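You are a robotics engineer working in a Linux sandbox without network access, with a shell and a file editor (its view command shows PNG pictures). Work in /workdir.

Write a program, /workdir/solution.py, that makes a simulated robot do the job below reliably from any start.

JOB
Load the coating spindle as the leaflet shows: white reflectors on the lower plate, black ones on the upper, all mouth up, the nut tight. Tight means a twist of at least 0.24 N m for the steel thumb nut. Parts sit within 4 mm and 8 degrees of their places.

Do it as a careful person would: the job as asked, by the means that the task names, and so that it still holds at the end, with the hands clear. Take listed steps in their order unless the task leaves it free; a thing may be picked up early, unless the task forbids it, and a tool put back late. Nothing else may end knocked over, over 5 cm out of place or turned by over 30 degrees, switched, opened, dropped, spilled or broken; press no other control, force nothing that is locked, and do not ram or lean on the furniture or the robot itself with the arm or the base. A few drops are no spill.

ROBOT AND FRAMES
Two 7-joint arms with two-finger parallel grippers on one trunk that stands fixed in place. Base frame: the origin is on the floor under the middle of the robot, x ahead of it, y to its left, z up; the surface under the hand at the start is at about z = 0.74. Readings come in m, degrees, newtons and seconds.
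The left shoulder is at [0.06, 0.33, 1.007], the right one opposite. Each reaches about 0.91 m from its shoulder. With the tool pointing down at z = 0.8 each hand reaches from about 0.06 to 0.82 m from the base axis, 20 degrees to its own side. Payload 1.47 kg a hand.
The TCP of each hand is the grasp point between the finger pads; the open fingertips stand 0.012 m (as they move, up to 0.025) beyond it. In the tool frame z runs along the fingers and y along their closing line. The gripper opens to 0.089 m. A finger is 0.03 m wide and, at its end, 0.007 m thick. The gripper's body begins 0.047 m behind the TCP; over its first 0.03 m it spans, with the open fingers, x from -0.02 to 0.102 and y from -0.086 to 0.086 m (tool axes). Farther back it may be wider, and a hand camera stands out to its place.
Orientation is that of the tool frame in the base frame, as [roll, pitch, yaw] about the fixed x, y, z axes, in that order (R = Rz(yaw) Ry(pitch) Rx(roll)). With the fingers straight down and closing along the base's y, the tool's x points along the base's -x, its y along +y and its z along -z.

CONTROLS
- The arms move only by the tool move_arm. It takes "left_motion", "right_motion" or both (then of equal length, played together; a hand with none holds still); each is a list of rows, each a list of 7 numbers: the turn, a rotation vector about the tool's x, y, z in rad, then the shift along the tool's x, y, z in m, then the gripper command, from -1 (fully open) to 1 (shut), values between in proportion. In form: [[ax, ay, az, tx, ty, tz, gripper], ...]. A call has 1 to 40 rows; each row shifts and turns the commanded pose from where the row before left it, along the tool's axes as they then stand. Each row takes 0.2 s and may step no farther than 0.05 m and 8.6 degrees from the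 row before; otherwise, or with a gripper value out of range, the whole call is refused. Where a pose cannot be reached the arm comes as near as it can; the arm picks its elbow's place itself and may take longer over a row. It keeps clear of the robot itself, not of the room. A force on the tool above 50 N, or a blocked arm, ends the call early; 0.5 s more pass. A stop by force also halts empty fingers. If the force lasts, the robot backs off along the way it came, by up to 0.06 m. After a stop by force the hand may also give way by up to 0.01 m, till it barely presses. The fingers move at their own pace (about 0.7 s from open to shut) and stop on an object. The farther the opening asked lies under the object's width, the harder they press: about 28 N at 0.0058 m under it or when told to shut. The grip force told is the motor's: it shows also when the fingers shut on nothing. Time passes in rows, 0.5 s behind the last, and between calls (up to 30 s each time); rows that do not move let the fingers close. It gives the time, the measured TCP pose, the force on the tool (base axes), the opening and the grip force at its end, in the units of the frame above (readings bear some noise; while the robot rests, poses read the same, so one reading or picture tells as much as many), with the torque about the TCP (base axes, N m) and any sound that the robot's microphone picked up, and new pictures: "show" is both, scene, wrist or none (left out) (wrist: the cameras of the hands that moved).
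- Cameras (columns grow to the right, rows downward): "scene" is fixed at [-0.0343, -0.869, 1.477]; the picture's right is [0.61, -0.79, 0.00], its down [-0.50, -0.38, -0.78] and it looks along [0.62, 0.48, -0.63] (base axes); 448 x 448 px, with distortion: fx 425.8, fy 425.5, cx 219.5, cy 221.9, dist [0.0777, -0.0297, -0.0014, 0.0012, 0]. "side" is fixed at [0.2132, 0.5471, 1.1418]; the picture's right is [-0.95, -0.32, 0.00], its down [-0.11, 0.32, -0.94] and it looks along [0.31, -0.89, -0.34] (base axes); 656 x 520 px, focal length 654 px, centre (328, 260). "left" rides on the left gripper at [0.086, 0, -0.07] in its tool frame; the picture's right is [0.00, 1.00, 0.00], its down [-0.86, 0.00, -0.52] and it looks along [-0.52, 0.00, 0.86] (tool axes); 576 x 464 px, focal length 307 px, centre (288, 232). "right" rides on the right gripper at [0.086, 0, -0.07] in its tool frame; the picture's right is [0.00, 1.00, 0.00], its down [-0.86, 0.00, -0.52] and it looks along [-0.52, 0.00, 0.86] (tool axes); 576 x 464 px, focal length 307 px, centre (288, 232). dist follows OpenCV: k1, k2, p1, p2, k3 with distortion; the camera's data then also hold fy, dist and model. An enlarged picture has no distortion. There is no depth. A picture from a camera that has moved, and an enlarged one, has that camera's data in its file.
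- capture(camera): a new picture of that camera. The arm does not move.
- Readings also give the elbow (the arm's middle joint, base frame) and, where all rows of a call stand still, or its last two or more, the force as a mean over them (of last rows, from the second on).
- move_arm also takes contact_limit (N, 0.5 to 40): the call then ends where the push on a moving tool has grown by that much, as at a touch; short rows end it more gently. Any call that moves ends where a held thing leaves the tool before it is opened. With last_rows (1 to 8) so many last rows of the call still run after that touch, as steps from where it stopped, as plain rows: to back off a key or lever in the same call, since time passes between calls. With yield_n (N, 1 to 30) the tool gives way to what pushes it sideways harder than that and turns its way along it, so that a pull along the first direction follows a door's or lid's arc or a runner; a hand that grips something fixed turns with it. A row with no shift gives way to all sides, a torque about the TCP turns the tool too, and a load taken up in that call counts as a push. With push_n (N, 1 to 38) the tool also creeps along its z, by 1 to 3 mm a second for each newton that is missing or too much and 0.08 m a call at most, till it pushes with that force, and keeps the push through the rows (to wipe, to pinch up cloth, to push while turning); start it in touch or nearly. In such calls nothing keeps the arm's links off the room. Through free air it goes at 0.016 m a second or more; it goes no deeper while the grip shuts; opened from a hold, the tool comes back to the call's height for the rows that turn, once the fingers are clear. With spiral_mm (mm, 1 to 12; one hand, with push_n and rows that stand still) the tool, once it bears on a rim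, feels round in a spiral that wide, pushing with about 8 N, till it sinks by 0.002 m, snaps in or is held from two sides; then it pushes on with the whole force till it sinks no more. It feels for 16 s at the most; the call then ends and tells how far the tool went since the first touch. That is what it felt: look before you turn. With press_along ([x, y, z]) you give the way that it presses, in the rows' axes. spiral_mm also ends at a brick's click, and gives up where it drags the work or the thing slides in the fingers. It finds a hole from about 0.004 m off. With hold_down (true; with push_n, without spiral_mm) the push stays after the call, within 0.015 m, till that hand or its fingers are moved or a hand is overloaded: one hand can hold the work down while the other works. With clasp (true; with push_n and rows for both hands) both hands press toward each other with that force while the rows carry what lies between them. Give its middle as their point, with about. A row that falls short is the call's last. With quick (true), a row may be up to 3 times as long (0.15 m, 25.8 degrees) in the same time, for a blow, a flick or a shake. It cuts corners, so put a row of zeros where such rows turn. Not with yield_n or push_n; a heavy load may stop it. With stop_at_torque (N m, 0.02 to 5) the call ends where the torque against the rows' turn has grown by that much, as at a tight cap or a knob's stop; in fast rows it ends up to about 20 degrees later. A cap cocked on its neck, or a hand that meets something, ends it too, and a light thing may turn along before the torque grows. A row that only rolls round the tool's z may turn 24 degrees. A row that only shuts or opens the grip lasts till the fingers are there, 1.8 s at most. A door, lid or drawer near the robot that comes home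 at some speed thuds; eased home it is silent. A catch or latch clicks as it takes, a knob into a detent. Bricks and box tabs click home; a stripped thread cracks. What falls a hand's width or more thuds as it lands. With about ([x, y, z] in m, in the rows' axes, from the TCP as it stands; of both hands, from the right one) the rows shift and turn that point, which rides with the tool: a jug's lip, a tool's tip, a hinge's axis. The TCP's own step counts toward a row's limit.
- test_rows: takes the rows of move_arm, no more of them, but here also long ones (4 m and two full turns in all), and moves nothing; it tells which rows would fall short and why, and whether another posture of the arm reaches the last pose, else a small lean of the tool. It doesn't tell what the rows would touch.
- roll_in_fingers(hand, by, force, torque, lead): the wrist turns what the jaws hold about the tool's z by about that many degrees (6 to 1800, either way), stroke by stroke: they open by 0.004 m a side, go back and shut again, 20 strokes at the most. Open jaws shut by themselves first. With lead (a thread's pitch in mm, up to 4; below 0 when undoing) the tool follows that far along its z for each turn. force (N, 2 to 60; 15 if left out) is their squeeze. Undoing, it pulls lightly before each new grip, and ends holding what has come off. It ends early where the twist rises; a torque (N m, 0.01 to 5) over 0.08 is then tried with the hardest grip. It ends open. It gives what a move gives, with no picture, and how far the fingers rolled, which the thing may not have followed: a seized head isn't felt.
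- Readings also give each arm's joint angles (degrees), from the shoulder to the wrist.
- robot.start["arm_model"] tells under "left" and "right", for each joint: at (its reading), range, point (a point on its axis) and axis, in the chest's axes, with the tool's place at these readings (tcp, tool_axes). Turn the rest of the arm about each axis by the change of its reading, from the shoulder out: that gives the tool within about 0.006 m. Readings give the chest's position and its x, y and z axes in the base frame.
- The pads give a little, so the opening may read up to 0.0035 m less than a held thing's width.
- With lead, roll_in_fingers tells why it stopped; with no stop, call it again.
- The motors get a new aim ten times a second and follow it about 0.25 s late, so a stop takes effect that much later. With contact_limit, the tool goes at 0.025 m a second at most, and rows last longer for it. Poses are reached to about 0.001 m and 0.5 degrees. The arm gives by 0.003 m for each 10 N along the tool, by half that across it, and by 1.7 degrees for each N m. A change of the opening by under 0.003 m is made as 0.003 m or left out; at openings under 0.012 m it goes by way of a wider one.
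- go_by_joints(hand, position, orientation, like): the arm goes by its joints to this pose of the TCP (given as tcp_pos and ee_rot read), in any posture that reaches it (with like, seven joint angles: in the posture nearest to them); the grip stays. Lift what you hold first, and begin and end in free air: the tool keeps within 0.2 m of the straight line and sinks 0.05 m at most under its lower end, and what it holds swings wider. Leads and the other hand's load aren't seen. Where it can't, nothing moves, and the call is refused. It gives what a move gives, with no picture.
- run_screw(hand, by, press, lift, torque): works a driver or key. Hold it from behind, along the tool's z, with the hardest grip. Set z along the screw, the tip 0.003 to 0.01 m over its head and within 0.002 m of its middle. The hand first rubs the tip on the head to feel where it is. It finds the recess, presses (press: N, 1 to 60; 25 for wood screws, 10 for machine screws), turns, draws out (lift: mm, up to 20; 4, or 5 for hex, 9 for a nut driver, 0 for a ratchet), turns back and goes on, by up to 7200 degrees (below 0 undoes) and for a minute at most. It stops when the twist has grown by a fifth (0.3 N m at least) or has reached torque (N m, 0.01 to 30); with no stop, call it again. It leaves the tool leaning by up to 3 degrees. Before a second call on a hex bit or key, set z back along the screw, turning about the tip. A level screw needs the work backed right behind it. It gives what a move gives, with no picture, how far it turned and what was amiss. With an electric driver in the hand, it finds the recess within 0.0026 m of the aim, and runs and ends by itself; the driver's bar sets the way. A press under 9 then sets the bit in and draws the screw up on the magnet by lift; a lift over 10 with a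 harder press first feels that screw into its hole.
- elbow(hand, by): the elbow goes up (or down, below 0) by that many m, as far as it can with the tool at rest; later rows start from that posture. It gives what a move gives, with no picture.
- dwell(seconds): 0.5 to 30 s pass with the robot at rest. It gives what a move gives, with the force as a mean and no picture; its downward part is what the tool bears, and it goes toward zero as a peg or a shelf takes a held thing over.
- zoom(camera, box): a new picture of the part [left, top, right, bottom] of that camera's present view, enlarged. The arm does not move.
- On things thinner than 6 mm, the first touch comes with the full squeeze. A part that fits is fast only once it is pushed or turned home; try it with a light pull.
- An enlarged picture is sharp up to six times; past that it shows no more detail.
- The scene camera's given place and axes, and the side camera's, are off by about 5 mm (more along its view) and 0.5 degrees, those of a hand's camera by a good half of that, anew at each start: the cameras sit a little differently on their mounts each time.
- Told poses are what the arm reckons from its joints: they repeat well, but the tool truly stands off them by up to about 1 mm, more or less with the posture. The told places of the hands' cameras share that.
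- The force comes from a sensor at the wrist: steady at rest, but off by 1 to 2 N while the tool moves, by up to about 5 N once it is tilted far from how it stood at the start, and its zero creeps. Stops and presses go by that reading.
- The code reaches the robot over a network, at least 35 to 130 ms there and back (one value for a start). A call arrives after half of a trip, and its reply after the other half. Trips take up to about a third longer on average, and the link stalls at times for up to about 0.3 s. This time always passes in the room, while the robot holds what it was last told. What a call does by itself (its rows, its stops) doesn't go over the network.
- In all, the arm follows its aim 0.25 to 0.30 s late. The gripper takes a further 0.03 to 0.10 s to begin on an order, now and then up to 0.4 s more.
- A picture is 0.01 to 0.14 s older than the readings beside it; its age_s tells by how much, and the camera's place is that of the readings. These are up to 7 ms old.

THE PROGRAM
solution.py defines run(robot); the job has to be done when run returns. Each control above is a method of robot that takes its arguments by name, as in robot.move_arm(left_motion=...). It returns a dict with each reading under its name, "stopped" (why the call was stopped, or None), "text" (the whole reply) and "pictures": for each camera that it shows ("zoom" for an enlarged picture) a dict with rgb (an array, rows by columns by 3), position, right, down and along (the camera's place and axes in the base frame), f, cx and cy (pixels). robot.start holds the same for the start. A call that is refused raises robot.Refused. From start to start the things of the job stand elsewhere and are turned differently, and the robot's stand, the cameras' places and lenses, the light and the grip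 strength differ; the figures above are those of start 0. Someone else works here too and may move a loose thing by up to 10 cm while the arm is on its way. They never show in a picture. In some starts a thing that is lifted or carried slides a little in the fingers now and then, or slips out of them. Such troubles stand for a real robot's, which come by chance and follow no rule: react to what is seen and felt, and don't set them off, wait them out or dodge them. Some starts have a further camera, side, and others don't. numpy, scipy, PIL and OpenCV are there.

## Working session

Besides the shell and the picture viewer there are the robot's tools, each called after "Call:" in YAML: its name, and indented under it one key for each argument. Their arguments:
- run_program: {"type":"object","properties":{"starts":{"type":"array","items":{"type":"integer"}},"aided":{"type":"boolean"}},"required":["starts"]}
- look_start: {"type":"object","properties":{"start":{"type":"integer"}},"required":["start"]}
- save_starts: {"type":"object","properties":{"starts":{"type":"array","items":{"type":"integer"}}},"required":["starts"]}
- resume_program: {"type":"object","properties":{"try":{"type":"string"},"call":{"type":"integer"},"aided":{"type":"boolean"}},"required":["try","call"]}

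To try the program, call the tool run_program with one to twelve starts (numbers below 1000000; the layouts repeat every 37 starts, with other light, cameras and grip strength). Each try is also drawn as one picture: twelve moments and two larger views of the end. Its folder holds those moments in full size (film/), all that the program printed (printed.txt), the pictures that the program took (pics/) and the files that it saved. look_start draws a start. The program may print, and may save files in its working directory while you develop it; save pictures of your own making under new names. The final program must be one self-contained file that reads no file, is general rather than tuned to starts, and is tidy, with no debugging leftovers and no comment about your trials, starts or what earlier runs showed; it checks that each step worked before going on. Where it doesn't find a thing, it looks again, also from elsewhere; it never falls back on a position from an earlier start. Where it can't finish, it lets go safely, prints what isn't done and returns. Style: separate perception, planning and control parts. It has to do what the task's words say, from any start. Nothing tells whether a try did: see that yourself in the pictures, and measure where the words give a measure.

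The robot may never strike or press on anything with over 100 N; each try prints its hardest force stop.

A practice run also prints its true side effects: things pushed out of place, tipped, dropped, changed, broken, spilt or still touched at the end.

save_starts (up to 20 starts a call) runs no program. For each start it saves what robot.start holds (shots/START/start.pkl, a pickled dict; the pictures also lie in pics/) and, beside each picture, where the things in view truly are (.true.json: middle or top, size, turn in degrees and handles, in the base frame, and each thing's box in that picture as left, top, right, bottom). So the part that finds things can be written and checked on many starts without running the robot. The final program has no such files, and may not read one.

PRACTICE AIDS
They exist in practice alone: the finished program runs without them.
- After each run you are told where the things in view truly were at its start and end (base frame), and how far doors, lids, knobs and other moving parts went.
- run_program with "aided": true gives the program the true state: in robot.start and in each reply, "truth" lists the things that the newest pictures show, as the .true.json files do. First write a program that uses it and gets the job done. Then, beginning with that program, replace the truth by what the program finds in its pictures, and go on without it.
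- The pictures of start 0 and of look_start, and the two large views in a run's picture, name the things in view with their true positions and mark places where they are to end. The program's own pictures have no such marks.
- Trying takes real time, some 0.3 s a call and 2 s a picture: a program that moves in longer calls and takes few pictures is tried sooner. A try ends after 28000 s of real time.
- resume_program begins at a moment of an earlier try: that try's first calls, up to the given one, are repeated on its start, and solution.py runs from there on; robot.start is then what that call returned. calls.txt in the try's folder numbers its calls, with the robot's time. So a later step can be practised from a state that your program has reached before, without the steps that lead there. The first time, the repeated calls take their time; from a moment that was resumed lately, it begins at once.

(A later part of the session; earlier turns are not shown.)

```bash
cd /workdir && cat src/b_view.py src/b2_spot.py
```

```text
# ====================================================================================== perception

@dataclass
class Camera:
    """A pinhole camera on a hand. Pixel (0, 0) is the middle of the first pixel."""
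    pose: Frame
    f: float
    centre: np.ndarray
    size: np.ndarray
    hand: Hand

    def project(self, points):
        local = self.pose.local(points)
        return self.f * local[..., :2] / np.maximum(local[..., 2:], MM) + self.centre

    def scale(self, point):
        """Pixels to the metre at that point."""
        return self.f / max(self.pose.local(point)[2], 0.02)

    def normals(self, points, tangents):
        step = self.project(points + 0.1 * MM * tangents) - self.project(points)
        return step[:, ::-1] * [1, -1] / (np.linalg.norm(step, axis=1, keepdims=True) + 1e-9)

    def shows(self, points, border=3):
        """Which points lie inside the picture and not behind the fingers."""
        pixels = self.project(points)
        inside = ((pixels > border) & (pixels < self.size - 1 - border)).all(1)
        return inside & ~self.hand.hides(points, self.pose.p)


class View(Camera):
    """A picture, with the camera that took it."""

    def __init__(self, picture, hand, mount_error):
        self.rgb = np.asarray(picture["rgb"], np.uint8)
        axes = Rotation.from_matrix(np.c_[picture["right"], picture["down"], picture["along"]]).as_matrix()
        self.told = Frame(np.array(picture["position"]), axes)
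        super().__init__(self.told @ ORIGIN.nudged(mount_error), picture["f"],
                         np.array([picture["cx"], picture["cy"]]) - 0.5, np.array(self.rgb.shape[1::-1]), hand)
        self.table_colour = np.median(self.rgb[:self.size[1] * 5 // 8:4, ::4].reshape(-1, 3), axis=0)
        self.gradients = {}

    def edge_strength(self, pixels, normals, blur, levelled=False):
        """The change of colour across the normals: in units of the grain, or levelled to 0..1."""
        if blur not in self.gradients:
            smooth = cv2.GaussianBlur(np.sqrt(self.rgb.astype(np.float32)), (0, 0), blur)
            dx, dy = cv2.Sobel(smooth, -1, 1, 0), cv2.Sobel(smooth, -1, 0, 1)
            grain = np.percentile(np.linalg.norm(dx[::3, ::3], axis=2), 40) + 0.03 / blur
            strongest = cv2.dilate(np.sqrt((dx * dx + dy * dy).sum(2)), np.ones((5, 5)))
            self.gradients[blur] = dx / grain, dy / grain, strongest / grain
        dx, dy, strongest = (cv2.remap(image, pixels.astype(np.float32), None, cv2.INTER_LINEAR)
                             for image in self.gradients[blur])
        strength = np.linalg.norm(dx * normals[..., :1] + dy * normals[..., 1:], axis=-1)
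        return (strength / (strongest + 3)) ** 2 if levelled else strength

    def tint(self, points):
        """The colour at the points against the table's, in logarithms: brightness and yellowness."""
        pixels = self.project(points[self.shows(points)]).round().astype(int)
        if len(pixels) < len(points) / 3:
            return np.nan, np.nan
        colour = np.log((np.median(self.rgb[pixels[:, 1], pixels[:, 0]], axis=0) + 6) / (self.table_colour + 6))
        return colour.mean(), colour[0] - colour[2]


def visible_edges(view, shape, pose):
    return view.shows(pose.apply(shape.points)) & ~shape.hides(shape.points, pose.local(view.pose.p))


@dataclass
class EdgeMatch:
    """Edge points of a shape, and where one view shows them."""
    view: View
    index: np.ndarray
    points: np.ndarray
    pixels: np.ndarray
    normals: np.ndarray
    weights: np.ndarray
    sought: int

    def misses(self, pose):
        """How far, in millimetres, the shape's edges at that pose lie from those in the picture."""
        off = ((self.view.project(pose.apply(self.points)) - self.pixels) * self.normals).sum(1)
        return off / self.view.scale(pose.p) / MM


def match_edges(view, shape, pose, reach):
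    """For each visible edge point, the nearest clear edge of the picture within reach of it."""
    index = np.flatnonzero(visible_edges(view, shape, pose))
    points = pose.apply(shape.points[index])
    pixels, normals = view.project(points), view.normals(points, shape.tangents[index] @ pose.R.T)
    span = max(reach * view.scale(pose.p), 1.5)
    offsets = np.linspace(-span, span, 21)
    if not len(index):
        return EdgeMatch(view, index, points, pixels, normals, np.zeros(0), 0)
    strength = view.edge_strength(pixels[:, None] + offsets[:, None] * normals[:, None], normals[:, None],
                                  0.9 if span < 7 else 1.6)
    left, mid, right = strength[:, :-2], strength[:, 1:-1], strength[:, 2:]
    peaks = np.where((mid > left) & (mid >= right), mid * np.exp(-(offsets[1:-1] / span) ** 2), 0)
    rows, best = np.arange(len(index)), peaks.argmax(1)
    left, mid, right = left[rows, best], mid[rows, best], right[rows, best]
    found = (peaks[rows, best] > 0) & (mid > 3)
    offset = offsets[best + 1] + 0.05 * span * (left - right) / np.minimum(left - 2 * mid + right, -1e-6)
    pixels = pixels + offset[:, None] * normals
    return EdgeMatch(view, index[found], shape.points[index[found]], pixels[found], normals[found],
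                     (mid / (mid + 8))[found], len(index))



@dataclass
class Fit:
    """A shape's pose as measured, and how well the picture bears out its visible edges, from 0 to 1."""
    pose: Frame
    score: float
    seen: int


def best_shift(view, shape, pose, reach, axes=np.eye(3)):
    """The pose, shifted within reach along the first two axes, at which most edges meet the picture's."""
    seen = visible_edges(view, shape, pose)
    if not seen.any():
        return pose, 0.0
    points = pose.apply(shape.points[seen])
    normals = view.normals(points, shape.tangents[seen] @ pose.R.T)
    span = reach * view.scale(pose.p)
    steps = np.linspace(-reach, reach, 2 * int(np.clip(span, 3, 14)) + 1)
    shifts = np.stack(np.meshgrid(steps, steps), -1).reshape(-1, 2) @ axes[:, :2].T
    pixels = view.project(points + shifts[:, None])
    score = view.edge_strength(pixels, normals, 0.9 if span < 16 else 1.6, levelled=True).mean(1)
    return pose.shifted(shifts[score.argmax()]), score.max()


def edge_score(view, shape, pose):
    """How well the picture shows the shape's visible edges at that pose, from 0 to 1."""
    seen = visible_edges(view, shape, pose)
    if not seen.any():
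        return 0.0
    points = pose.apply(shape.points[seen])
    normals = view.normals(points, shape.tangents[seen] @ pose.R.T)
    slack = np.linspace(-0.2 * MM, 0.2 * MM, 7)[:, None, None] * view.scale(pose.p)
    return float(view.edge_strength(view.project(points) + slack * normals, normals, 0.9, levelled=True).max(0).mean())


def best_yaw(view, shape, pose, reach):
    """The same for a shape with a square's symmetry, which may be turned any way."""
    turned = [Frame(pose.p, turn("z", yaw) @ pose.R) for yaw in range(-45, 45, 3)]
    return max((best_shift(view, shape, each, reach) for each in turned), key=lambda found: found[1])


def fit_shape(view, shape, guess, doubt, reach=1.2 * MM, axes=np.eye(3)):
    """Moves the shape from the guess onto the pictures' edges.

    doubt is how far off the guess may be: three shifts along the axes and three turns about them.
    """
    def moved(x):
        return guess.nudged(np.r_[axes @ (x * doubt)[:3], axes @ (x * doubt)[3:]])

    x = np.zeros(6)
    for width in np.geomspace(reach, 0.5 * MM, 4):
        match = match_edges(view, shape, moved(x), width)
        for _ in range(3):
            misses = match.misses(moved(x))
            slopes = np.array([match.misses(moved(x + step)) - misses for step in 1e-3 * np.eye(6)]) / 1e-3
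            trust = 10 * match.weights / (1 + (misses / (0.5 * width / MM)) ** 2) ** 2
            x = x - np.linalg.solve(slopes * trust @ slopes.T + np.eye(6), slopes * trust @ misses + x)
    return Fit(moved(x), edge_score(view, shape, moved(x)), match.sought)


def flatten(view, z, cell):
    """The picture laid flat on the level plane at height z: its grid, its colours and where it shows."""
    eye = view.pose.p
    span = min(1.2 * (eye[2] - z) + 0.05, 0.4)
    steps = np.arange(-span, span, cell)
    grid = np.stack(np.meshgrid(eye[0] + steps, eye[1] + steps, [z]), -1)[:, :, 0]
    blur = max(0.45 * cell * view.f / (eye[2] - z), 0.5)
    colours = cv2.remap(cv2.GaussianBlur(view.rgb.astype(np.float32), (0, 0), blur),
                        view.project(grid).astype(np.float32), None, cv2.INTER_LINEAR, borderMode=cv2.BORDER_REPLICATE)
    coarse = grid[::4, ::4]
    shown = view.shows(coarse.reshape(-1, 3)).reshape(coarse.shape[:2]).astype(np.uint8)
    return grid, colours, cv2.resize(shown, grid.shape[1::-1], interpolation=cv2.INTER_NEAREST) > 0


def find_circles(view, radius, z):
    """The middles of what may be level circles of that radius and height."""
    cell = max(0.8 * MM, radius / 32)
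    grid, colours, shown = flatten(view, z, cell)
    if shown.sum() < 100:
        return []
    smooth = cv2.GaussianBlur(np.sqrt(colours), (0, 0), 0.8)
    dx, dy = cv2.Sobel(smooth, -1, 1, 0), cv2.Sobel(smooth, -1, 0, 1)
    xx, yy, xy = (dx * dx).sum(2), (dy * dy).sum(2), (dx * dy).sum(2)
    weight = shown / (xx + yy + 6 * np.median((xx + yy)[shown]) + 0.02)
    u, v = np.meshgrid(*[np.arange(-int(radius / cell) - 2, int(radius / cell) + 3)] * 2)
    rim = np.exp(-(np.hypot(u, v) - radius / cell) ** 2)
    rim, angle = rim / rim.sum(), 2 * np.arctan2(v, u)

    def gather(image, kernel):
        return cv2.filter2D(image.astype(np.float32), -1, kernel, borderType=cv2.BORDER_CONSTANT)

    score = gather((xx - yy) * weight, rim * np.cos(angle)) + gather(2 * xy * weight, rim * np.sin(angle))
    score /= np.maximum(gather(shown, rim), 0.75)
    peaks = (score > 0.45) & (score == cv2.dilate(score, np.ones((11, 11))))
    return list(grid[peaks])


def looks_like(view, kind, pose):
    """Whether the colours at that place suit the kind."""
    def tint(radius, z):
        return view.tint(pose.apply(circle(radius, z)[0] * MM))

    if kind is SPINDLE:
        return tint(40, 16)[1] < -0.18
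    if kind is PLATE:
        pegs = view.tint(pose.apply((PEGS[:, None] + circle(4, 9)[0] * MM).reshape(-1, 3)))
        return pegs[1] > 0.5 and abs(tint(30, 13)[1]) < 0.35
    if kind is SPACER:
        return tint(10.2, 22)[1] > 0.45 and tint(15, 22)[1] < 0.6 * tint(10.2, 22)[1]
    if kind is RING:
        return min(tint(8, 10)[1], tint(14.5, 10)[1]) > 0.6
    if kind is BLACK:
        return tint(20, 33)[0] < -0.68
    if kind is WHITE:
        return tint(20, 33)[0] >= -0.68 and abs(tint(20, 33)[1]) < 0.35
    top, hole = tint(9, 14), tint(2, 14)
    return abs(top[1]) < 0.35 and top[0] > -0.9 and hole[0] < top[0] - 0.15


UPRIGHT = np.array([5 * MM, 5 * MM, 0.01 * MM, 1e-5, 1e-5, 0.1])


def fit_upright(view, kind, place):
    """A part of that kind standing near that place."""
    pose, _ = best_shift(view, kind.shape, Frame(place), 6 * MM)
    if kind is PLATE:
        pose, _ = best_yaw(view, kind.shape, pose, 1.5 * MM)
    return fit_shape(view, kind.shape, pose, UPRIGHT)


def fit_shaft(view, guess):
    """The spindle's pose, from the tip of its shaft and the top of its square."""
    pose, _ = best_shift(view, SHAFT, guess, 5 * MM)
    pose, _ = best_yaw(view, SHAFT, pose, 0.6 * MM)
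    return fit_shape(view, SHAFT, pose, np.array([2 * MM, 2 * MM, 1.5 * MM, 1e-5, 1e-5, 0.1]), 0.7 * MM)


def fit_mark(view, shape, guess):
    """A peg or the shaft's tip, whose place is roughly known."""
    pose, _ = best_shift(view, shape, guess, (4 if shape is PEG else 1.5) * MM)
    return fit_shape(view, shape, pose, UPRIGHT, 0.6 * MM)


def fit_held(view, held):
    """The pose of the part in the fingers: it may have slid along the pads, or turned between them."""
    view.hand = replace(view.hand, held=None)
    shape, axes = held.kind.shape, view.hand.pose.R
    pose, _ = best_shift(view, shape, held.pose, 2.5 * MM)
    doubt = np.array([2 * MM, 2 * MM, 2 * MM, 0.02, 0.05, 0.02])
    return fit_shape(view, shape, pose, doubt, 1.0 * MM, axes)


def in_plain_view(view, scene, kind, place):
    """Whether most of the outline of such a part would show, standing there."""
    outline = place + circle(*kind.outline)[0][::3] * MM
    shown = view.shows(outline)
    return shown.mean() > 0.75 and (shown & ~scene.hides(outline, view.pose.p)).mean() > 0.75


def spot_parts(view, scene, kinds=KINDS[1:]):
    """The parts that stand upright on the table in this view."""
    found = []
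    for kind in kinds:
        radius, height = np.array(kind.outline) * MM
        for middle in find_circles(view, radius, scene.table + height):
            place = middle - height * UP
            if scene.is_free(place) and in_plain_view(view, scene, kind, place):
                fit = fit_upright(view, kind, place)
                if fit.score > 0.36 and looks_like(view, kind, fit.pose):
                    found.append(Part(kind, fit.pose, fit.score))
    kept = []
    for part in sorted(found, key=lambda each: -each.score):
        if not any(part.overlaps(other) for other in kept):
            kept.append(part)
    return kept


def update_scene(scene, view):
    """Brings the loose parts up to date with a view; tells whether any has come or gone."""
    spotted, before = spot_parts(view, scene), list(scene.loose)
    for part in before:
        again = [new for new in spotted if new.kind is part.kind and new.distance(part.pose.p) < 12 * MM]
        if again:
            spotted.remove(again[0])
            part.pose, part.score = again[0].pose, max(part.score, again[0].score)
            part.sightings.append(Sighting.of(view, part.pose.p + part.kind.outline[1] * MM * UP))
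        elif in_plain_view(view, scene, part.kind, part.pose.p):
            fit = fit_upright(view, part.kind, part.pose.p)
            if fit.score < 0.28 or any(new.overlaps(part) for new in spotted):
                scene.loose.remove(part)
                dbg('   GONE', part.kind.name, part.pose.p * 1000, fit.score) #DBG
    for new in spotted:
        if all(new.score > old.score for old in scene.loose if old.overlaps(new)):
            new.sightings.append(Sighting.of(view, new.pose.p + new.kind.outline[1] * MM * UP))
            dbg('   NEW', new.kind.name, new.pose.p * 1000, new.score, [old.kind.name for old in scene.loose if old.overlaps(new)]) #DBG
            scene.loose = [old for old in scene.loose if not old.overlaps(new)] + [new]
    return scene.loose != before


def find_leaflet(views, table):
    """The middle of the leaflet's white lower edge, with x pointing behind it; None if it isn't seen."""
    cell = 2 * MM
    grid = np.stack(np.meshgrid(np.arange(0.4, 1.15, cell), np.arange(-1.0, 0.6, cell), [table]), -1)[:, :, 0]
    steps, counts = np.zeros(grid.shape[:2], np.float32), np.zeros(grid.shape[:2], np.float32)
    for view in views:
        shown = view.shows(grid[::4, ::4].reshape(-1, 3), 12).reshape(grid[::4, ::4].shape[:2]).astype(np.uint8)
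        shown = cv2.resize(shown, grid.shape[1::-1], interpolation=cv2.INTER_NEAREST)
        white = cv2.remap(np.log(view.rgb.min(2) + np.float32(6)), view.project(grid).astype(np.float32), None,
                          cv2.INTER_LINEAR)
        white = np.pad(white, ((0, 0), (6, 2)), mode="edge")
        beyond, before = np.maximum(white[:, 7:-1], white[:, 8:]), np.maximum(white[:, 4:-4], white[:, :-8])
        steps += shown * (np.clip(beyond - before, 0, 0.25) / 0.25 - 0.3)
        counts += shown
    steps /= np.maximum(counts, 1)
    best, leaflet = 0.35, None
    for yaw in np.arange(-20, 20.1, 0.5):
        half = (LEAFLET_WIDTH / 2 / cell * toward(yaw + 90)[:2]).round().astype(int)
        line = cv2.line(np.zeros((241, 241), np.float32), tuple(120 - half), tuple(120 + half), 1)
        score = cv2.filter2D(steps, -1, line / line.sum(), borderType=cv2.BORDER_CONSTANT)
        if score.max() > best:
            best, leaflet = score.max(), Frame(grid.reshape(-1, 3)[score.argmax()], turn("z", yaw))
    return leaflet


@dataclass
class Sighting:
    """Where a camera, at its told pose, saw a point at a known height."""
    told: Frame
    slope: np.ndarray
    height: float
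    doubt: float

    @classmethod
    def of(cls, view, point, height=None):
        local = view.pose.local(point)
        return cls(view.told, local[:2] / local[2], height or point[2], np.hypot(0.25 / view.f, 0.08 * MM / local[2]))


def calibrate(parts):
    """How the camera sits off its told place, from parts seen from several sides; also sets their places."""
    marks = [(i, sighting) for i, part in enumerate(parts) for sighting in part.sightings]
    index = np.array([i for i, _ in marks])
    eyes, axes = np.array([s.told.p for _, s in marks]), np.array([s.told.R for _, s in marks])
    slopes, heights, doubts = (np.array([getattr(s, name) for _, s in marks]) for name in ("slope", "height", "doubt"))
    station = np.unique(eyes.round(3), axis=0, return_inverse=True)[1].ravel()
    places = np.array([part.pose.p[:2] for part in parts])
    mount_doubt = np.r_[[3 * MM] * 3, [np.radians(0.4)] * 3]

    def unpack(x):
        shifts, arm_errors = np.split(x[7:], [2 * len(parts)])
        return x[:6] * mount_doubt, x[6] * MM, shifts.reshape(-1, 2) * 0.02, arm_errors.reshape(-1, 3) * 0.4 * MM

    def misses(x):
        mount, rise, shifts, arm_errors = unpack(x)
        points = np.c_[(places + shifts)[index], heights + rise]
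        local = ORIGIN.nudged(mount).local(np.einsum("ni,nij->nj", points - eyes - arm_errors[station], axes))
        off = ((local[:, :2] / local[:, 2:] - slopes) / doubts[:, None]).ravel()
        return np.r_[2 * np.sign(off) * np.sqrt(np.log1p((off / 2) ** 2)), x]

    mount, _, shifts, _ = unpack(least_squares(misses, np.zeros(7 + 2 * len(parts) + 3 * (station.max() + 1))).x)
    for part, place in zip(parts, places + shifts):
        part.pose = Frame(np.r_[place, part.pose.p[2]], part.pose.R)
    return mount
```

```bash
cd /workdir && cat src/c_kin.py src/d_plan.py
```

```text
class Kinematics:
    """One arm's joints. Every method works on a stack of joint vectors or poses."""

    def __init__(self, start, side):
        model = start["arm_model"][side]
        chest = Frame(np.array(start["chest position"]), np.array(start["chest axes"]).T)
        axes = np.array(model["axis"]) @ chest.R.T
        self.axes = axes / np.linalg.norm(axes, axis=1, keepdims=True)
        self.points = chest.apply(model["point"])
        self.zero = np.radians(model["at"])
        self.limits = np.radians(model["range"])
        tool = Rotation.from_matrix(np.array(model["tool_axes"]).T).as_matrix()
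        self.tool = chest @ Frame(np.array(model["tcp"]), tool)
        self.shoulder = self.points[0]
        self.sense = np.sign(self.axes[0, 2])

    def forward(self, q):
        """The tool's places and axes, the Jacobians, and the points of the joints."""
        R, shift = np.tile(np.eye(3), (len(q), 1, 1)), np.zeros((len(q), 3))
        axes, points = [], []
        for i in range(7):
            axes.append(R @ self.axes[i])
            points.append(R @ self.points[i] + shift)
            R = R @ Rotation.from_rotvec(np.outer(q[:, i] - self.zero[i], self.axes[i])).as_matrix()
            shift = points[-1] - R @ self.points[i]
        axes, points = np.stack(axes, 1), np.stack(points, 1)
        p = R @ self.tool.p + shift
        jacobian = np.concatenate([np.cross(axes, p[:, None] - points), axes], 2).transpose(0, 2, 1)
        return p, R @ self.tool.R, jacobian, points

    def converge(self, q, p, R, rounds, hold_elbow=False):
        """Least joint motion from q to the poses; also tells which of them were reached."""
        for _ in range(rounds):
            at, axes, jacobian, _ = self.forward(q)
            miss = np.hstack([p - at, Rotation.from_matrix(R @ axes.transpose(0, 2, 1)).as_rotvec()])
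            if hold_elbow:
                jacobian[:, :, 2] = 0
            damping = (2e-5 + 0.05 * (miss ** 2).sum(1))[:, None, None] * np.eye(6)
            across = jacobian.transpose(0, 2, 1)
            q = q + (across @ np.linalg.solve(jacobian @ across + damping, miss[..., None]))[..., 0]
        at, axes, _, _ = self.forward(q)
        reached = (np.linalg.norm(p - at, axis=1) < MM) & (np.abs(R - axes).max((1, 2)) < 0.01)
        return q, reached & (self.slack(q) > 0)

    def slack(self, q):
        """Degrees left to the nearest joint limit or to the fully stretched elbow."""
        room = np.degrees(np.minimum(q - self.limits[:, 0], self.limits[:, 1] - q)).min(1)
        return np.minimum(room - 4, np.degrees(q[:, 3]) - 28)

    def upright(self, p, R):
        """The postures with the elbow straight up that reach these poses."""
        out = p - 0.2 * R[:, :, 2] - self.shoulder
        radial = np.arctan2(out[:, 1], out[:, 0])
        heading = np.arctan2(R[:, 0, 1], -R[:, 1, 1])
        q = np.tile(np.radians([0.0, 25, 0, 95, 0, 55, 0]), (len(p), 1))
        q[:, 0] = self.sense * radial
        q[:, 6] = self.sense * wrap(radial - heading, 2 * np.pi)
        return self.converge(q, p, R, 25, hold_elbow=True)



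TILTS = np.array([0.0, 15, 25, 35, 44, 52])
HEADINGS = np.arange(-180.0, 180, 15)
FINGER_GAP = 7 * MM
HOVER = 0.06
LINK_RADIUS = 0.06


@lru_cache(maxsize=None)
def hand_underside(*openings):
    """Points on the faces of the hand that can come down on something, in the tool frame."""
    points = []
    for low, high in np.unique(np.vstack([hand_boxes(opening) for opening in openings]), axis=0):
        x, y, z = (np.linspace(a, b, int((b - a) / (9 * MM)) + 2) for a, b in zip(low, high))
        points += [np.stack(np.meshgrid(*face), -1).reshape(-1, 3) for face in ((x, y, z[-1:]), (x[:1], y, z))]
    return np.vstack(points)


def part_underside(part):
    radii = np.arange(part.kind.shape.radius / MM, 0, -9)
    return part.pose.apply(np.vstack([circle(radius, 0)[0][::2] for radius in radii]) * MM)


def grip_place(kind, place, heading, tilt):
    """Where the TCP stands to hold an upright part, with the fingers' lowest corner as low as it may go."""
    width, floor, rise = np.array(kind.grip) * MM
    sin, cos, tip = np.sin(np.radians(tilt)), np.cos(np.radians(tilt)), fingertip(width)
    corner_behind = np.minimum(np.maximum(15 * cos - 10 * sin, 3) * MM, rise * cos / np.maximum(sin, 1e-6))
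    ahead, up = 15 * MM * cos - tip * sin - corner_behind, floor + 15 * MM * sin + tip * cos
    return place + ahead[..., None] * toward(heading) + up[..., None] * UP


def grip_pose(kind, place, heading, tilt):
    return Frame(grip_place(kind, place, heading, tilt), tool_axes(heading, tilt))


def upper_hull(heights):
    """The lowest profile without dips that lies on or above the heights."""
    steps, corners = np.arange(len(heights)), [0]
    while corners[-1] < steps[-1]:
        i = corners[-1]
        corners.append(i + 1 + np.argmax((heights[i + 1:] - heights[i]) / (steps[i + 1:] - i)))
    return np.interp(steps, corners, heights[corners])


@dataclass
class Transfer:
    """Takes a part to a pose; the hand keeps its tilt, so that the part stays upright."""
    part: Part
    to: Frame
    tilt: float
    pick_heading: float
    place_heading: float
    cost: float
    loads: bool

    def pick(self):
        return grip_pose(self.part.kind, self.part.pose.p, self.pick_heading, self.tilt)

    def place(self):
        return grip_pose(self.part.kind, self.to.p, self.place_heading, self.tilt)


@dataclass
class Route:
    """Tool poses close after one another, with the arm's postures."""
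    p: np.ndarray
    R: np.ndarray
    q: np.ndarray

    @property
    def top(self):
        return self.p[:, 2].max()

    def pose(self, i):
        return Frame(self.p[i], self.R[i])


class Planner:
    """Chooses grips and routes for one arm. The hand comes down and goes up vertically."""

    def __init__(self, kinematics):
        self.kinematics = kinematics

    def postures(self, scene, p, R):
        """The postures for these poses, whether they are reached, and how far the links must rise to be clear."""
        q, reached = self.kinematics.upright(p, R)
        joints = self.kinematics.forward(q)[3]
        elbow, wrist, palm = joints[:, 3], joints[:, 5], p - 0.17 * R[:, :, 2]
        links = np.vstack([np.linspace(elbow, wrist, 9), np.linspace(wrist, palm, 4)]).swapaxes(0, 1)
        lift = np.maximum(scene.lift(links, LINK_RADIUS), scene.table + LINK_RADIUS - links[..., 2].min(1))
        return q, reached & (np.hypot(*wrist.T[:2]) > 0.22), lift

    def grip_costs(self, scene, kind, place, turned=0.0):
        """For each tilt and heading, how awkward it is to hold such a part there; infinite where it can't be."""
        tilt, heading = (grid.ravel() for grid in np.meshgrid(TILTS, HEADINGS + turned, indexing="ij"))
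        p, R = grip_place(kind, place, heading, tilt), tool_axes(heading, tilt)
        q, reached, lift = self.postures(scene, p, R)
        q_above, reached_above = self.kinematics.upright(p + (HOVER + 0.02) * UP, R)
        able = np.flatnonzero(reached & reached_above & (lift < 0) & (np.abs(q - q_above).max(1) < 0.7))
        costs = np.full(len(p), np.inf)
        if len(able):
            width = kind.grip[0] * MM
            points = p[able, None] + hand_underside(width, width + 2 * FINGER_GAP) @ R[able].swapaxes(1, 2)
            tight = [scene.lift(points, margin * MM) > 0 for margin in (2.5, 6, 12)]
            slack = np.minimum(self.kinematics.slack(q[able]), self.kinematics.slack(q_above[able]))
            straight_wrist = np.degrees(np.minimum(np.abs(q[able, 5]), np.abs(q_above[able, 5])))
            costs[able] = (np.where(tight[0], np.inf, 4 * tight[1] + 1.5 * tight[2]) + np.abs(q[able, 6]) / 2
                           + np.maximum(20 - slack, 0) / 5 + np.maximum(18 - straight_wrist, 0) / 3)
        return costs.reshape(len(TILTS), len(HEADINGS))

    def transfer(self, scene, part, to, loads):
        """The best way to take the part to that pose with one grip, or None."""
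        others, keyed = scene.changed(without=[part]), loads and part.kind is PLATE
        turned = to.yaw - part.pose.yaw if keyed else 0.0
        picks, places = self.grip_costs(others, part.kind, part.pose.p), self.grip_costs(others, part.kind, to.p, turned)
        costs = picks[:, :, None] + places[:, None, :] + (TILTS[:, None, None] / 25) ** 2
        if keyed:
            costs[:, (HEADINGS[:, None] - HEADINGS) % 90 != 0] = np.inf
        if loads and part.kind is NUT:
            costs[1:] = np.inf
        for _ in range(12):
            tilt, pick, place = np.unravel_index(costs.argmin(), costs.shape)
            if np.isinf(costs.min()):
                break
            move = Transfer(part, to, TILTS[tilt], HEADINGS[pick], HEADINGS[place] + turned, costs.min(), loads)
            if self.route(others, Hand(move.pick(), part.kind.grip[0] * MM, part), move.place()):
                return move
            costs[tilt, max(pick - 1, 0):pick + 2, max(place - 1, 0):place + 2] += 3
        return None

    def free_spots(self, scene, part, middle):
        """Roomy places on the table, well within reach and away from the spindle, nearest to the middle first."""
        out, swing = np.meshgrid(np.arange(0.38, 0.63, 0.03), np.arange(-50, 51, 3))
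        spots = self.kinematics.shoulder + out.reshape(-1, 1) * toward(swing.ravel())
        spots[:, 2] = scene.table
        radius = part.kind.shape.radius
        roomy = scene.changed(without=[part]).ground(spots, max(radius + 0.02, 0.055)) == 0
        apart = np.linalg.norm(spots - scene.spindle.pose.p, axis=1) > radius + 0.15
        spots = spots[roomy & apart & (spots[:, 0] > 0.33 + radius)]
        return spots[np.argsort(np.linalg.norm(spots - middle, axis=1))]

    def set_aside(self, scene, part):
        """The best way to take the part to a place where it is easy to take again, or None."""
        for spot in self.free_spots(scene, part, part.pose.p)[:12]:
            move = part.distance(spot) > 0.03 and self.transfer(scene, part, Frame(spot), loads=False)
            if move:
                return move
        return None

    def next_move(self, scene):
        """The transfer that loads the next part; failing that, one that brings such a part to a better place."""
        kind, seat = scene.next_seat()
        parts = [part for part in scene.loose if part.kind is kind]
        moves = [self.transfer(scene, part, seat, loads=True) for part in parts]
        if not any(moves):
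            moves = [self.set_aside(scene, part) for part in parts]
        return min(filter(None, moves), default=None,
                   key=lambda move: move.cost + 10 * move.part.distance(scene.spindle.pose.p))

    def hemmed_in(self, scene):
        """The loose parts that would be in the way of the load, or out of reach beside it when their turn comes."""
        parts, later = [], scene
        while len(later.loaded) < len(STEPS):
            kind, seat = later.next_seat()
            if all(step[0] is not kind for step in STEPS[len(later.loaded) + 1:]):
                for part in later.loose:
                    gap = part.distance(scene.spindle.pose.p) - part.kind.shape.radius
                    if part.kind is kind and gap < 0.2:
                        costs = self.grip_costs(later.changed(without=[part]), kind, part.pose.p)
                        if gap < 0.068 or not np.isfinite(costs).any():
                            parts.append(part)
                later = later.changed(without=[part for part in later.loose if part.kind is kind])
            later = later.changed(loaded=[Part(kind, seat)])
        return parts

    def sighting_pose(self, scene, camera_at, entry, mark, target):
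        """A pose a little behind and above the entry from which the mark shows past the held part, or None."""
        back = -toward(heading_and_tilt(entry.R)[0])
        steps = sorted(((out, up) for out in np.arange(0, 0.1, 0.01) for up in (0.015, 0.03, 0.045, 0.06)),
                       key=lambda step: np.hypot(*step))
        rim = target.apply(circle(mark.points[:, 0].max() / MM + 3, mark.height / MM)[0] * MM)
        for out, up in steps:
            camera = camera_at(entry.shifted(out * back + up * UP))
            hand = camera.hand
            if camera.shows(rim).all() and not scene.hides(rim, camera.pose.p).any():
                points = np.vstack([hand.pose.apply(hand_underside(round(hand.opening, 3))), part_underside(hand.held)])
                way = np.linspace(points, points - out * back, 6)
                _, reached, lift = self.postures(scene, hand.pose.p[None], hand.pose.R[None])
                if reached[0] and lift[0] < 0 and scene.lift(way, 3 * MM).max() < 0:
                    return hand.pose
        return None

    def polar(self, pose):
        """Distance and bearing from the shoulder, height, heading against that bearing, and tilt."""
        out, (heading, tilt) = pose.p - self.kinematics.shoulder, heading_and_tilt(pose.R)
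        return np.array([np.hypot(*out[:2]), bearing(out), pose.p[2], wrap(heading - bearing(out)), tilt])

    def tracks(self, first, last):
        """Ways from one set of polar values to another: the direct one, then detours."""
        yield [first, last]
        tilt = min(first[4], last[4]) if abs(first[4] - last[4]) < 6 else min(first[4], last[4], 25)
        for out in (0.66, 0.55, 0.75):
            for swing in ((first[3] + last[3]) / 2, last[3], first[3]):
                yield [first, np.array([out, (first[1] + last[1]) / 2, (first[2] + last[2]) / 2, swing, tilt]), last]
            yield [first, np.r_[out, first[1:4], tilt], np.r_[out, last[1:4], tilt], last]

    def route(self, scene, hand, goal, wound=0.0):
        """Poses that lead the hand up, over all that stands in the way, and to above the goal; or None.

        wound tells which way round the last joint stands when the camera faces the robot.
        """
        first, last = self.polar(hand.pose), self.polar(goal)
        first[3] = wound + wrap(first[3] - wound)
        underside = hand_underside(round(hand.opening, 3))
        if hand.held:
            underside = np.vstack([underside, hand.pose.local(part_underside(hand.held))])
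        best = None
        for stops in self.tracks(first, last):
            route = self.lifted_track(scene, stops, underside)
            if route and (best is None or route.top < best.top - 0.01):
                best = route
            if best and best.top < max(first[2], last[2], scene.table + 0.22) + 0.01:
                break
        return best

    def lifted_track(self, scene, stops, underside):
        """The poses along a track, each as high as it needs to be; None if the arm can't follow them smoothly."""
        counts = np.abs(np.diff(stops, axis=0) / [0.012, 1, 0.03, 4, 4]).max(1).astype(int) + 1
        track = np.vstack([np.linspace(a, b, n, endpoint=False) for a, b, n in zip(stops, stops[1:], counts)] + stops[-1:])
        p = self.kinematics.shoulder + track[:, :1] * toward(track[:, 1])
        p[:, 2], R = track[:, 2], tool_axes(track[:, 1] + track[:, 3], track[:, 4])
        points = p[:, None] + underside @ R.swapaxes(1, 2)
        lift = np.maximum(scene.lift(points, 0.018), scene.table + 0.025 - points[..., 2].min(1))
        for _ in range(3):
            p[:, 2] = upper_hull(p[:, 2] + np.maximum(lift, 0))
            q, reached, lift = self.postures(scene, p, R)
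            lift = np.where(lift > 0, lift + 0.01, 0)
            if not lift.any():
                smooth = np.abs(np.diff(q[3:], axis=0)).max(initial=0) < 0.35
                return Route(p, R, q) if smooth and reached[3:].all() else None
        return None

    def leg_end(self, route, first, joints):
        """The farthest pose of the route that an even move of the joints reaches without straying from it."""
        marks = np.array([(0, 0.07, 0.02), (0, -0.07, 0.02), (0.1, 0, -0.06)])
        track = route.p[first:, None] + marks @ route.R[first:].swapaxes(1, 2)
        track = np.linspace(track[:-1], track[1:], 4, axis=1).reshape(-1, 3, 3)
        for last in range(len(route.q) - 1, first + 1, -1):
            p, R, _, _ = self.kinematics.forward(np.linspace(joints, route.q[last], 10)[1:-1])
            off = (p[:, None] + marks @ R.swapaxes(1, 2))[:, None] - track
            off[..., 2] -= off[..., 2].mean(2, keepdims=True).clip(0, 0.03)
            if np.linalg.norm(off, axis=3).max(2).min(1).max() < 8 * MM:
                return last
        return first + 1
```

```bash
cd /workdir && cat src/e_arm.py src/f_job.py src/z_debug.py
```

```text
# ========================================================================================= control

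class Trouble(Exception):
    """A step didn't go as planned; the job looks again and goes on from what it finds."""


class Lost(Trouble):
    """The held part has left the fingers."""


class Arm:
    """One arm with its gripper and its camera."""

    def __init__(self, robot, side):
        self.robot, self.side = robot, side
        self.kinematics = Kinematics(robot.start, side)
        self.planner = Planner(self.kinematics)
        self.mount_error = np.zeros(6)
        self.order = -1.0
        self.kind = self.in_hand = None
        self.note(robot.start)
        self.aim = self.pose
        self.lens = View(robot.start["pictures"][side], self.hand(), self.mount_error)
        self.mount = self.pose.inverse() @ self.lens.told

    def note(self, reply):
        def reading(name):
            return np.array(reply[f"{self.side}_{name}"], float)

        self.pose = Frame(reading("tcp_pos"), Rotation.from_euler("xyz", reading("ee_rot"), degrees=True).as_matrix())
        self.opening, self.force = float(reading("width")), reading("ft_force")
        self.joints = np.radians(reading("joint angles"))
        self.reply = reply
        _NOW[:] = reply["t"], _NOW[1] + 1 #DBG
        extra = [l for l in reply.get("text", "").split("\n") if l and not l.startswith(("left_", "right_", "t:", "chest", "right joints", "left joints", "stops so far"))] #DBG
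        if extra and reply is not self.robot.start: dbg("   TEXT", extra) #DBG
        return reply

    def hand(self, pose=None):
        pose = pose or self.pose
        return Hand(pose, self.opening, Part(self.kind, pose @ self.in_hand) if self.kind else None)

    def camera(self, pose=None):
        """The camera as it stands with the tool at that pose."""
        place = (pose or self.pose) @ self.mount @ ORIGIN.nudged(self.mount_error)
        return Camera(place, self.lens.f, self.lens.centre, self.lens.size, self.hand(pose))

    def look(self):
        return View(self.robot.capture(camera=self.side)["pictures"][self.side], self.hand(), self.mount_error)

    def zoom(self, point, radius):
        """An enlarged picture of what lies within the radius of that point."""
        camera = self.camera()
        share = max(2 * radius * camera.scale(point) / camera.size[1], 1 / 6)
        if share > 0.8:
            return self.look()
        half = np.ceil(share * camera.size / 2)
        middle = np.clip(camera.project(point).round(), half, camera.size - half)
        box = np.r_[middle - half, middle + half].astype(int).tolist()
        return View(self.robot.zoom(camera=self.side, box=box)["pictures"]["zoom"], self.hand(), self.mount_error)

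    def rows(self, goal, step):
        """Even rows that lead the commanded pose straight to the goal."""
        count = int(max(np.linalg.norm(goal.p - self.aim.p) / step, angle_between(goal, self.aim) / 8)) + 1
        turning = Rotation.from_matrix(self.aim.R.T @ goal.R).as_rotvec() / count
        shift = self.aim.local(goal.p) / count
        return [[*turning.tolist(), *Rotation.from_rotvec(-i * turning).apply(shift).tolist(), self.order]
                for i in range(count)]

    def play(self, goal, step, **options):
        """Moves straight to the goal; tells why the move was stopped, if it was."""
        rows, start, stopped = self.rows(goal, step), self.aim, None
        while rows and not stopped:
            stopped = self.note(self.robot.move_arm(**{f"{self.side}_motion": rows[:40]}, **options))["stopped"]
            rows = rows[40:]
        self.aim = goal
        if stopped and "contact_limit" in options:
            way = goal.p - start.p
            self.aim = Frame(start.p + way * ((self.pose.p - start.p) @ way) / (way @ way + 1e-12), goal.R)
        elif stopped:
            self.aim = self.pose
        self.check_hold()
        return stopped

    def check_hold(self):
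        if self.kind and not self.holds(self.kind):
            kind, self.kind = self.kind, None
            raise Lost(f"the {kind.name} has left the fingers")

    def holds(self, kind):
        return -4.5 * MM < self.opening - kind.grip[0] * MM < 2 * MM

    def move(self, goal, step=0.025):
        stopped = self.play(goal, step)
        if stopped or np.linalg.norm(self.pose.p - goal.p) > 4 * MM:
            dbg("   SHORT", rel(self.pose, goal), stopped) #DBG
            self.aim = self.pose
            raise Trouble(f"the arm was stopped: {stopped}" if stopped else "the arm falls short of its aim")

    def settle(self, goal):
        """Moves to the pose and works off the play of the joints."""
        self.move(goal, step=0.02)
        for _ in range(4):
            miss = goal.p - self.pose.p
            dbg("   settle", rel(self.pose, goal)) #DBG
            if np.hypot(*miss[:2]) < 0.4 * MM:
                return
            self.move(self.aim.shifted(0.7 * miss * [1, 1, 0]))

    def lower(self, by, limit):
        """Goes down slowly; tells whether it met something that pushed back with the limit."""
        return bool(self.play(self.aim.shifted(-by * UP), 0.005, contact_limit=limit))

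    def rise(self, by):
        self.move(self.aim.shifted(by * UP))

    def go_by_joints(self, pose, posture):
        angles = Rotation.from_matrix(pose.R).as_euler("xyz", degrees=True)
        try:
            reply = self.note(self.robot.go_by_joints(hand=self.side, position=pose.p.tolist(),
                                                      orientation=angles.tolist(), like=np.degrees(posture).tolist()))
        except self.robot.Refused as refusal:
            raise Trouble(f"a move was refused: {refusal}") from None
        self.aim = self.pose if reply["stopped"] else pose
        self.check_hold()
        if reply["stopped"]:
            raise Trouble(f"the arm was stopped: {reply['stopped']}")

    def travel(self, scene, goal):
        """Goes up, over all that stands in the way, and down to the goal.

        The way is covered by joint moves: in long straight moves the elbow drifts toward the table.
        """
        wound = -self.kinematics.sense * np.degrees(self.joints[6])
        route = self.planner.route(scene, self.hand(), goal, wound)
        if route is None:
            raise Trouble("no free way was found")
        dbg("   travel", len(route.p), "top", route.top * 1000, "to", goal.p * 1000, np.array(heading_and_tilt(goal.R))) #DBG
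        if route.p[0, 2] > self.pose.p[2] + 3 * MM:
            self.rise(route.p[0, 2] - self.pose.p[2])
        at = 0
        while at < len(route.p) - 1:
            at = self.planner.leg_end(route, at, self.joints)
            self.go_by_joints(route.pose(at), route.q[at])
            dbg("      leg", at, np.degrees(self.joints).round(), np.degrees(self.joints - route.q[at]).round()) #DBG
        if route.p[-1, 2] > goal.p[2] + MM:
            self.move(goal)

    def open_to(self, opening):
        self.kind, self.order = None, float(np.clip(1 - 2 * opening / FULL_OPENING, -1, 1))
        self.note(self.robot.move_arm(**{f"{self.side}_motion": [[0.0] * 6 + [self.order]]}))

    def grasp(self, part):
        """Shuts the fingers on the part, and checks that they have it."""
        self.open_to(part.kind.grip[0] * MM - 7 * MM)
        dbg("   grasp", part.kind.name, "w", self.opening * 1000, self.reply[f"{self.side}_grip_force"], self.force) #DBG
        if not self.holds(part.kind):
            raise Trouble(f"the fingers missed the {part.kind.name}")
        self.kind, self.in_hand = part.kind, self.pose.inverse() @ part.pose


TABLE_HEIGHT = 0.74
SURVEY = [(0.47, -0.62, -130), (0.72, -0.62, -25), (0.74, -0.33, 0), (0.70, -0.04, 25), (0.47, -0.04, 110),
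          (0.50, -0.33, 80)]


class Job:
    def __init__(self, robot):
        self.robot = robot
        self.arm, self.idle_arm = Arm(robot, "right"), Arm(robot, "left")
        self.scene = Scene(TABLE_HEIGHT)

    def overhead(self, x, y, heading, height=0.35, tilt=30):
        """The tool's pose that puts the camera that high over a place of the table."""
        R = tool_axes(heading, tilt)
        return Frame(np.array([x, y, self.scene.table + height]) - R @ self.arm.mount.p, R)

    def survey(self):
        arm, scene, idle = self.arm, self.scene, self.idle_arm
        idle.rise(0.05)
        idle.move(Frame(np.array([0.35, 0.5, 1.15]), idle.pose.R), step=0.045)
        views = []
        for stand in SURVEY:
            arm.travel(scene, self.overhead(*stand))
            views.append(arm.look())
            dbg_view(views[-1], "survey") #DBG
        scene.leaflet = find_leaflet(views, scene.table)
        spindles = [part for view in views for part in spot_parts(view, scene, [SPINDLE])]
        scene.spindle = max(spindles, key=lambda part: part.score)
        for view in views:
            update_scene(scene, view)
        arm.mount_error = calibrate(scene.loose)
        dbg("survey", [sum(p.kind is k for p in scene.loose) for k in KINDS], "leaflet", scene.leaflet.p * 1000, "mount", arm.mount_error[:3] * 1000, np.degrees(arm.mount_error[3:])) #DBG

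    def measure_spindle(self):
        """Sights the shaft from all sides: this gives its place and its turn, and the camera's true mount."""
        arm, scene = self.arm, self.scene
        spindle, yaws = scene.spindle, []
        radial = bearing(spindle.pose.p - arm.kinematics.shoulder)
        for swing, tilt in ((100, 0), (10, 0), (-80, 0), (-20, 35)):
            tip = spindle.pose.p + SHAFT.height * UP
            arm.travel(scene, Frame(tip + 0.045 * UP - 0.02 * toward(radial + swing), tool_axes(radial + swing, tilt)))
            view = arm.zoom(tip - 0.02 * UP, 0.03)
            fit = fit_shaft(view, spindle.pose)
            dbg_view(view, "shaft", [(SHAFT, fit.pose, (0, 0, 255))]) #DBG
            dbg("shaft", rel(fit.pose, spindle.pose), fit.score, "yaw", fit.pose.yaw) #DBG
            spindle.sightings.append(Sighting.of(view, fit.pose.p + SHAFT.height * UP, spindle.pose.p[2] + SHAFT.height))
            yaws.append(fit.pose.yaw)
            view = arm.look()
            dbg_view(view, "round") #DBG
            update_scene(scene, view)
            arm.mount_error = calibrate([spindle] + scene.loose)
            dbg("   mount", arm.mount_error[:3] * 1000, np.degrees(arm.mount_error[3:]), "spindle", spindle.pose.p * 1000) #DBG
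        spindle.pose = Frame(spindle.pose.p, turn("z", yaws[0] + np.median(wrap(np.array(yaws) - yaws[0], 90))))

    def pick(self, move):
        arm, scene, part = self.arm, self.scene, move.part
        dbg("PICK", part.kind.name, part.pose.p * 1000, "tilt", move.tilt, move.pick_heading, move.place_heading, "loads", move.loads) #DBG
        arm.open_to(part.kind.grip[0] * MM + 2 * FINGER_GAP)
        arm.travel(scene, move.pick().shifted(HOVER * UP))
        view = arm.look()
        fit = fit_upright(view, part.kind, part.pose.p)
        dbg_view(view, "pick " + part.kind.name, [(part.kind.shape, fit.pose, (0, 0, 255))]) #DBG
        dbg("   seen", rel(fit.pose, part.pose), fit.score) #DBG
        if fit.score < 0.33:
            raise Trouble(f"the {part.kind.name} isn't where it was")
        part.pose = fit.pose
        clear = part.kind.shape.height - part.kind.grip[1] * MM + 4 * MM
        (arm.settle if part.kind is NUT else arm.move)(move.pick().shifted(clear * UP))
        touched = arm.lower(clear, 6)
        dbg("   down", touched, rel(arm.pose, move.pick()), arm.force) #DBG
        arm.grasp(part)
        scene.loose.remove(part)

    def measure_hold(self):
        """Measures how the part sits in the fingers."""
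        arm = self.arm
        held = arm.hand().held
        shape = held.kind.shape
        view = arm.zoom(held.pose.apply(0.7 * shape.height * UP), 1.25 * shape.radius + 2 * MM)
        fit = fit_held(view, held)
        dbg_view(view, "held " + held.kind.name, [(shape, fit.pose, (0, 0, 255))]) #DBG
        dbg("   held", rel(arm.pose.inverse() @ fit.pose, arm.in_hand), "world", rel(fit.pose, held.pose), fit.score, fit.seen) #DBG
        arm.in_hand = arm.pose.inverse() @ fit.pose

    def holding_pose(self, seat, heading_like):
        """The tool's pose that puts the held part upright on the seat, turned as little as may be."""
        arm = self.arm
        part = heading_like @ arm.in_hand
        yaw = part.yaw - (wrap(part.yaw - seat.yaw, 90) if arm.kind is PLATE else 0)
        return Frame(seat.p, turn("z", yaw)) @ arm.in_hand.inverse()

    def load(self, move):
        arm, scene, kind, seat = self.arm, self.scene, move.part.kind, move.to
        on_peg = kind.shape is REFLECTOR
        mark, target = (PEG, seat) if on_peg else (TIP, scene.spindle.pose)
        depth = target.p[2] + mark.height - seat.p[2]
        entry = self.holding_pose(seat, move.place()).shifted(depth * UP)
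        stand = arm.planner.sighting_pose(scene, arm.camera, entry, mark, target)
        dbg("   stand", rel(stand, entry)[:3] if stand else None) #DBG
        arm.travel(scene, stand or entry.shifted(0.02 * UP))
        self.measure_hold()
        if stand:
            view = arm.zoom(target.p + mark.height * UP, 0.014)
            fit = fit_mark(view, mark, target)
            dbg_view(view, "mark", [(mark, fit.pose, (0, 0, 255))]) #DBG
            dbg("   mark", rel(fit.pose, target), fit.score, fit.seen) #DBG
            seat = seat.shifted((fit.pose.p - target.p) * [1, 1, 0])
        goal = self.holding_pose(seat, arm.pose)
        over = goal.shifted((depth + 3 * MM) * UP)
        arm.move(Frame(np.r_[over.p[:2], arm.pose.p[2]], over.R), step=0.02)
        arm.settle(over)
        rest = arm.force
        for _ in range(6):
            touched = arm.lower(arm.aim.p[2] - goal.p[2] + 2 * MM, 6)
            dbg("   lower", touched, rel(arm.pose, goal), "F", arm.force - rest, arm.reply["right_moment"]) #DBG
            if arm.pose.p[2] < goal.p[2] + 1.5 * MM or kind is NUT:
                break
        else:
            raise Trouble(f"the {kind.name} doesn't go down to its seat")
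        if kind is NUT:
            return self.tighten()
        scene.loaded.append(Part(kind, Frame(seat.p, (goal @ arm.in_hand).R)))
        self.let_go(kind)
        arm.rise(HOVER)
        view = arm.look()
        part = scene.loaded[-1]
        fit = fit_upright(view, kind, part.pose.p)
        dbg_view(view, "seated " + kind.name, [(kind.shape, fit.pose, (0, 0, 255))]) #DBG
        dbg("   seated", rel(fit.pose, part.pose), fit.score) #DBG
        if kind is PLATE:
            part.pose = fit.pose

    def let_go(self, kind):
        self.arm.open_to(kind.grip[0] * MM + 2 * FINGER_GAP)

    def put_down(self, move):
        arm, kind = self.arm, move.part.kind
        goal = self.holding_pose(move.to, move.place())
        arm.travel(self.scene, goal.shifted(0.012 * UP))
        touched = arm.lower(0.016, 4)
        dbg("   put down", touched, rel(arm.pose, goal), arm.force) #DBG
        self.scene.loose.append(Part(kind, Frame(move.to.p, (goal @ arm.in_hand).R)))
        self.let_go(kind)

    def tighten(self):
        raise Trouble("the nut isn't tight")

    def run(self):
        self.survey()
        self.measure_spindle()
        scene, planner = self.scene, self.arm.planner
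        for part in planner.hemmed_in(scene):
            move = planner.set_aside(scene, part)
            self.pick(move)
            self.put_down(move)
        while len(scene.loaded) < len(STEPS):
            move = planner.next_move(scene)
            if move is None:
                dbg("NO MOVE", [(p.kind.name, p.pose.p) for p in scene.loose]) #DBG
                self.survey()
                continue
            self.pick(move)
            (self.load if move.loads else self.put_down)(move)


def run(robot):
    try:
        Job(robot).run()
    except Trouble as trouble:
        print("Not done:", trouble)


import pickle as _pickle, time as _time
np.set_printoptions(precision=2, suppress=True, linewidth=200)
_LOG = open("log.txt", "w"); _NOW = [0.0, 0]
def dbg(*a):
    print(f"{_NOW[0]:6.1f} #{_NOW[1]}", *[f"{x:.2f}" if isinstance(x, (float, np.floating)) else x for x in a], file=_LOG, flush=True)
_N = [0]
def dbg_view(view, tag, overlays=()):
    _N[0] += 1
    im = view.rgb[..., ::-1].copy()
    for shape, pose, colour in overlays:
        pts = pose.apply(shape.points[visible_edges(view, shape, pose)])
        for u in view.project(pts): cv2.circle(im, tuple((u * 16).round().astype(int).tolist()), 14, colour, -1, cv2.LINE_AA, 4)
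    cv2.imwrite(f"v{_N[0]:03d}_{tag.replace(' ', '_')}.jpg", im)
    _pickle.dump(dict(png=cv2.imencode(".png", view.rgb)[1], told=(view.told.p, view.told.R), pose=(view.pose.p, view.pose.R), f=view.f, centre=view.centre,
                      hand=(view.hand.pose.p, view.hand.pose.R, view.hand.opening), over=[(o[1].p, o[1].R) for o in overlays]), open(f"v{_N[0]:03d}.pkl", "wb"))
    dbg("   view", _N[0], tag)
def rel(a, b):
    return np.r_[(a.p - b.p) * 1000, np.degrees(Rotation.from_matrix(a.R @ b.R.T).as_rotvec())]
```

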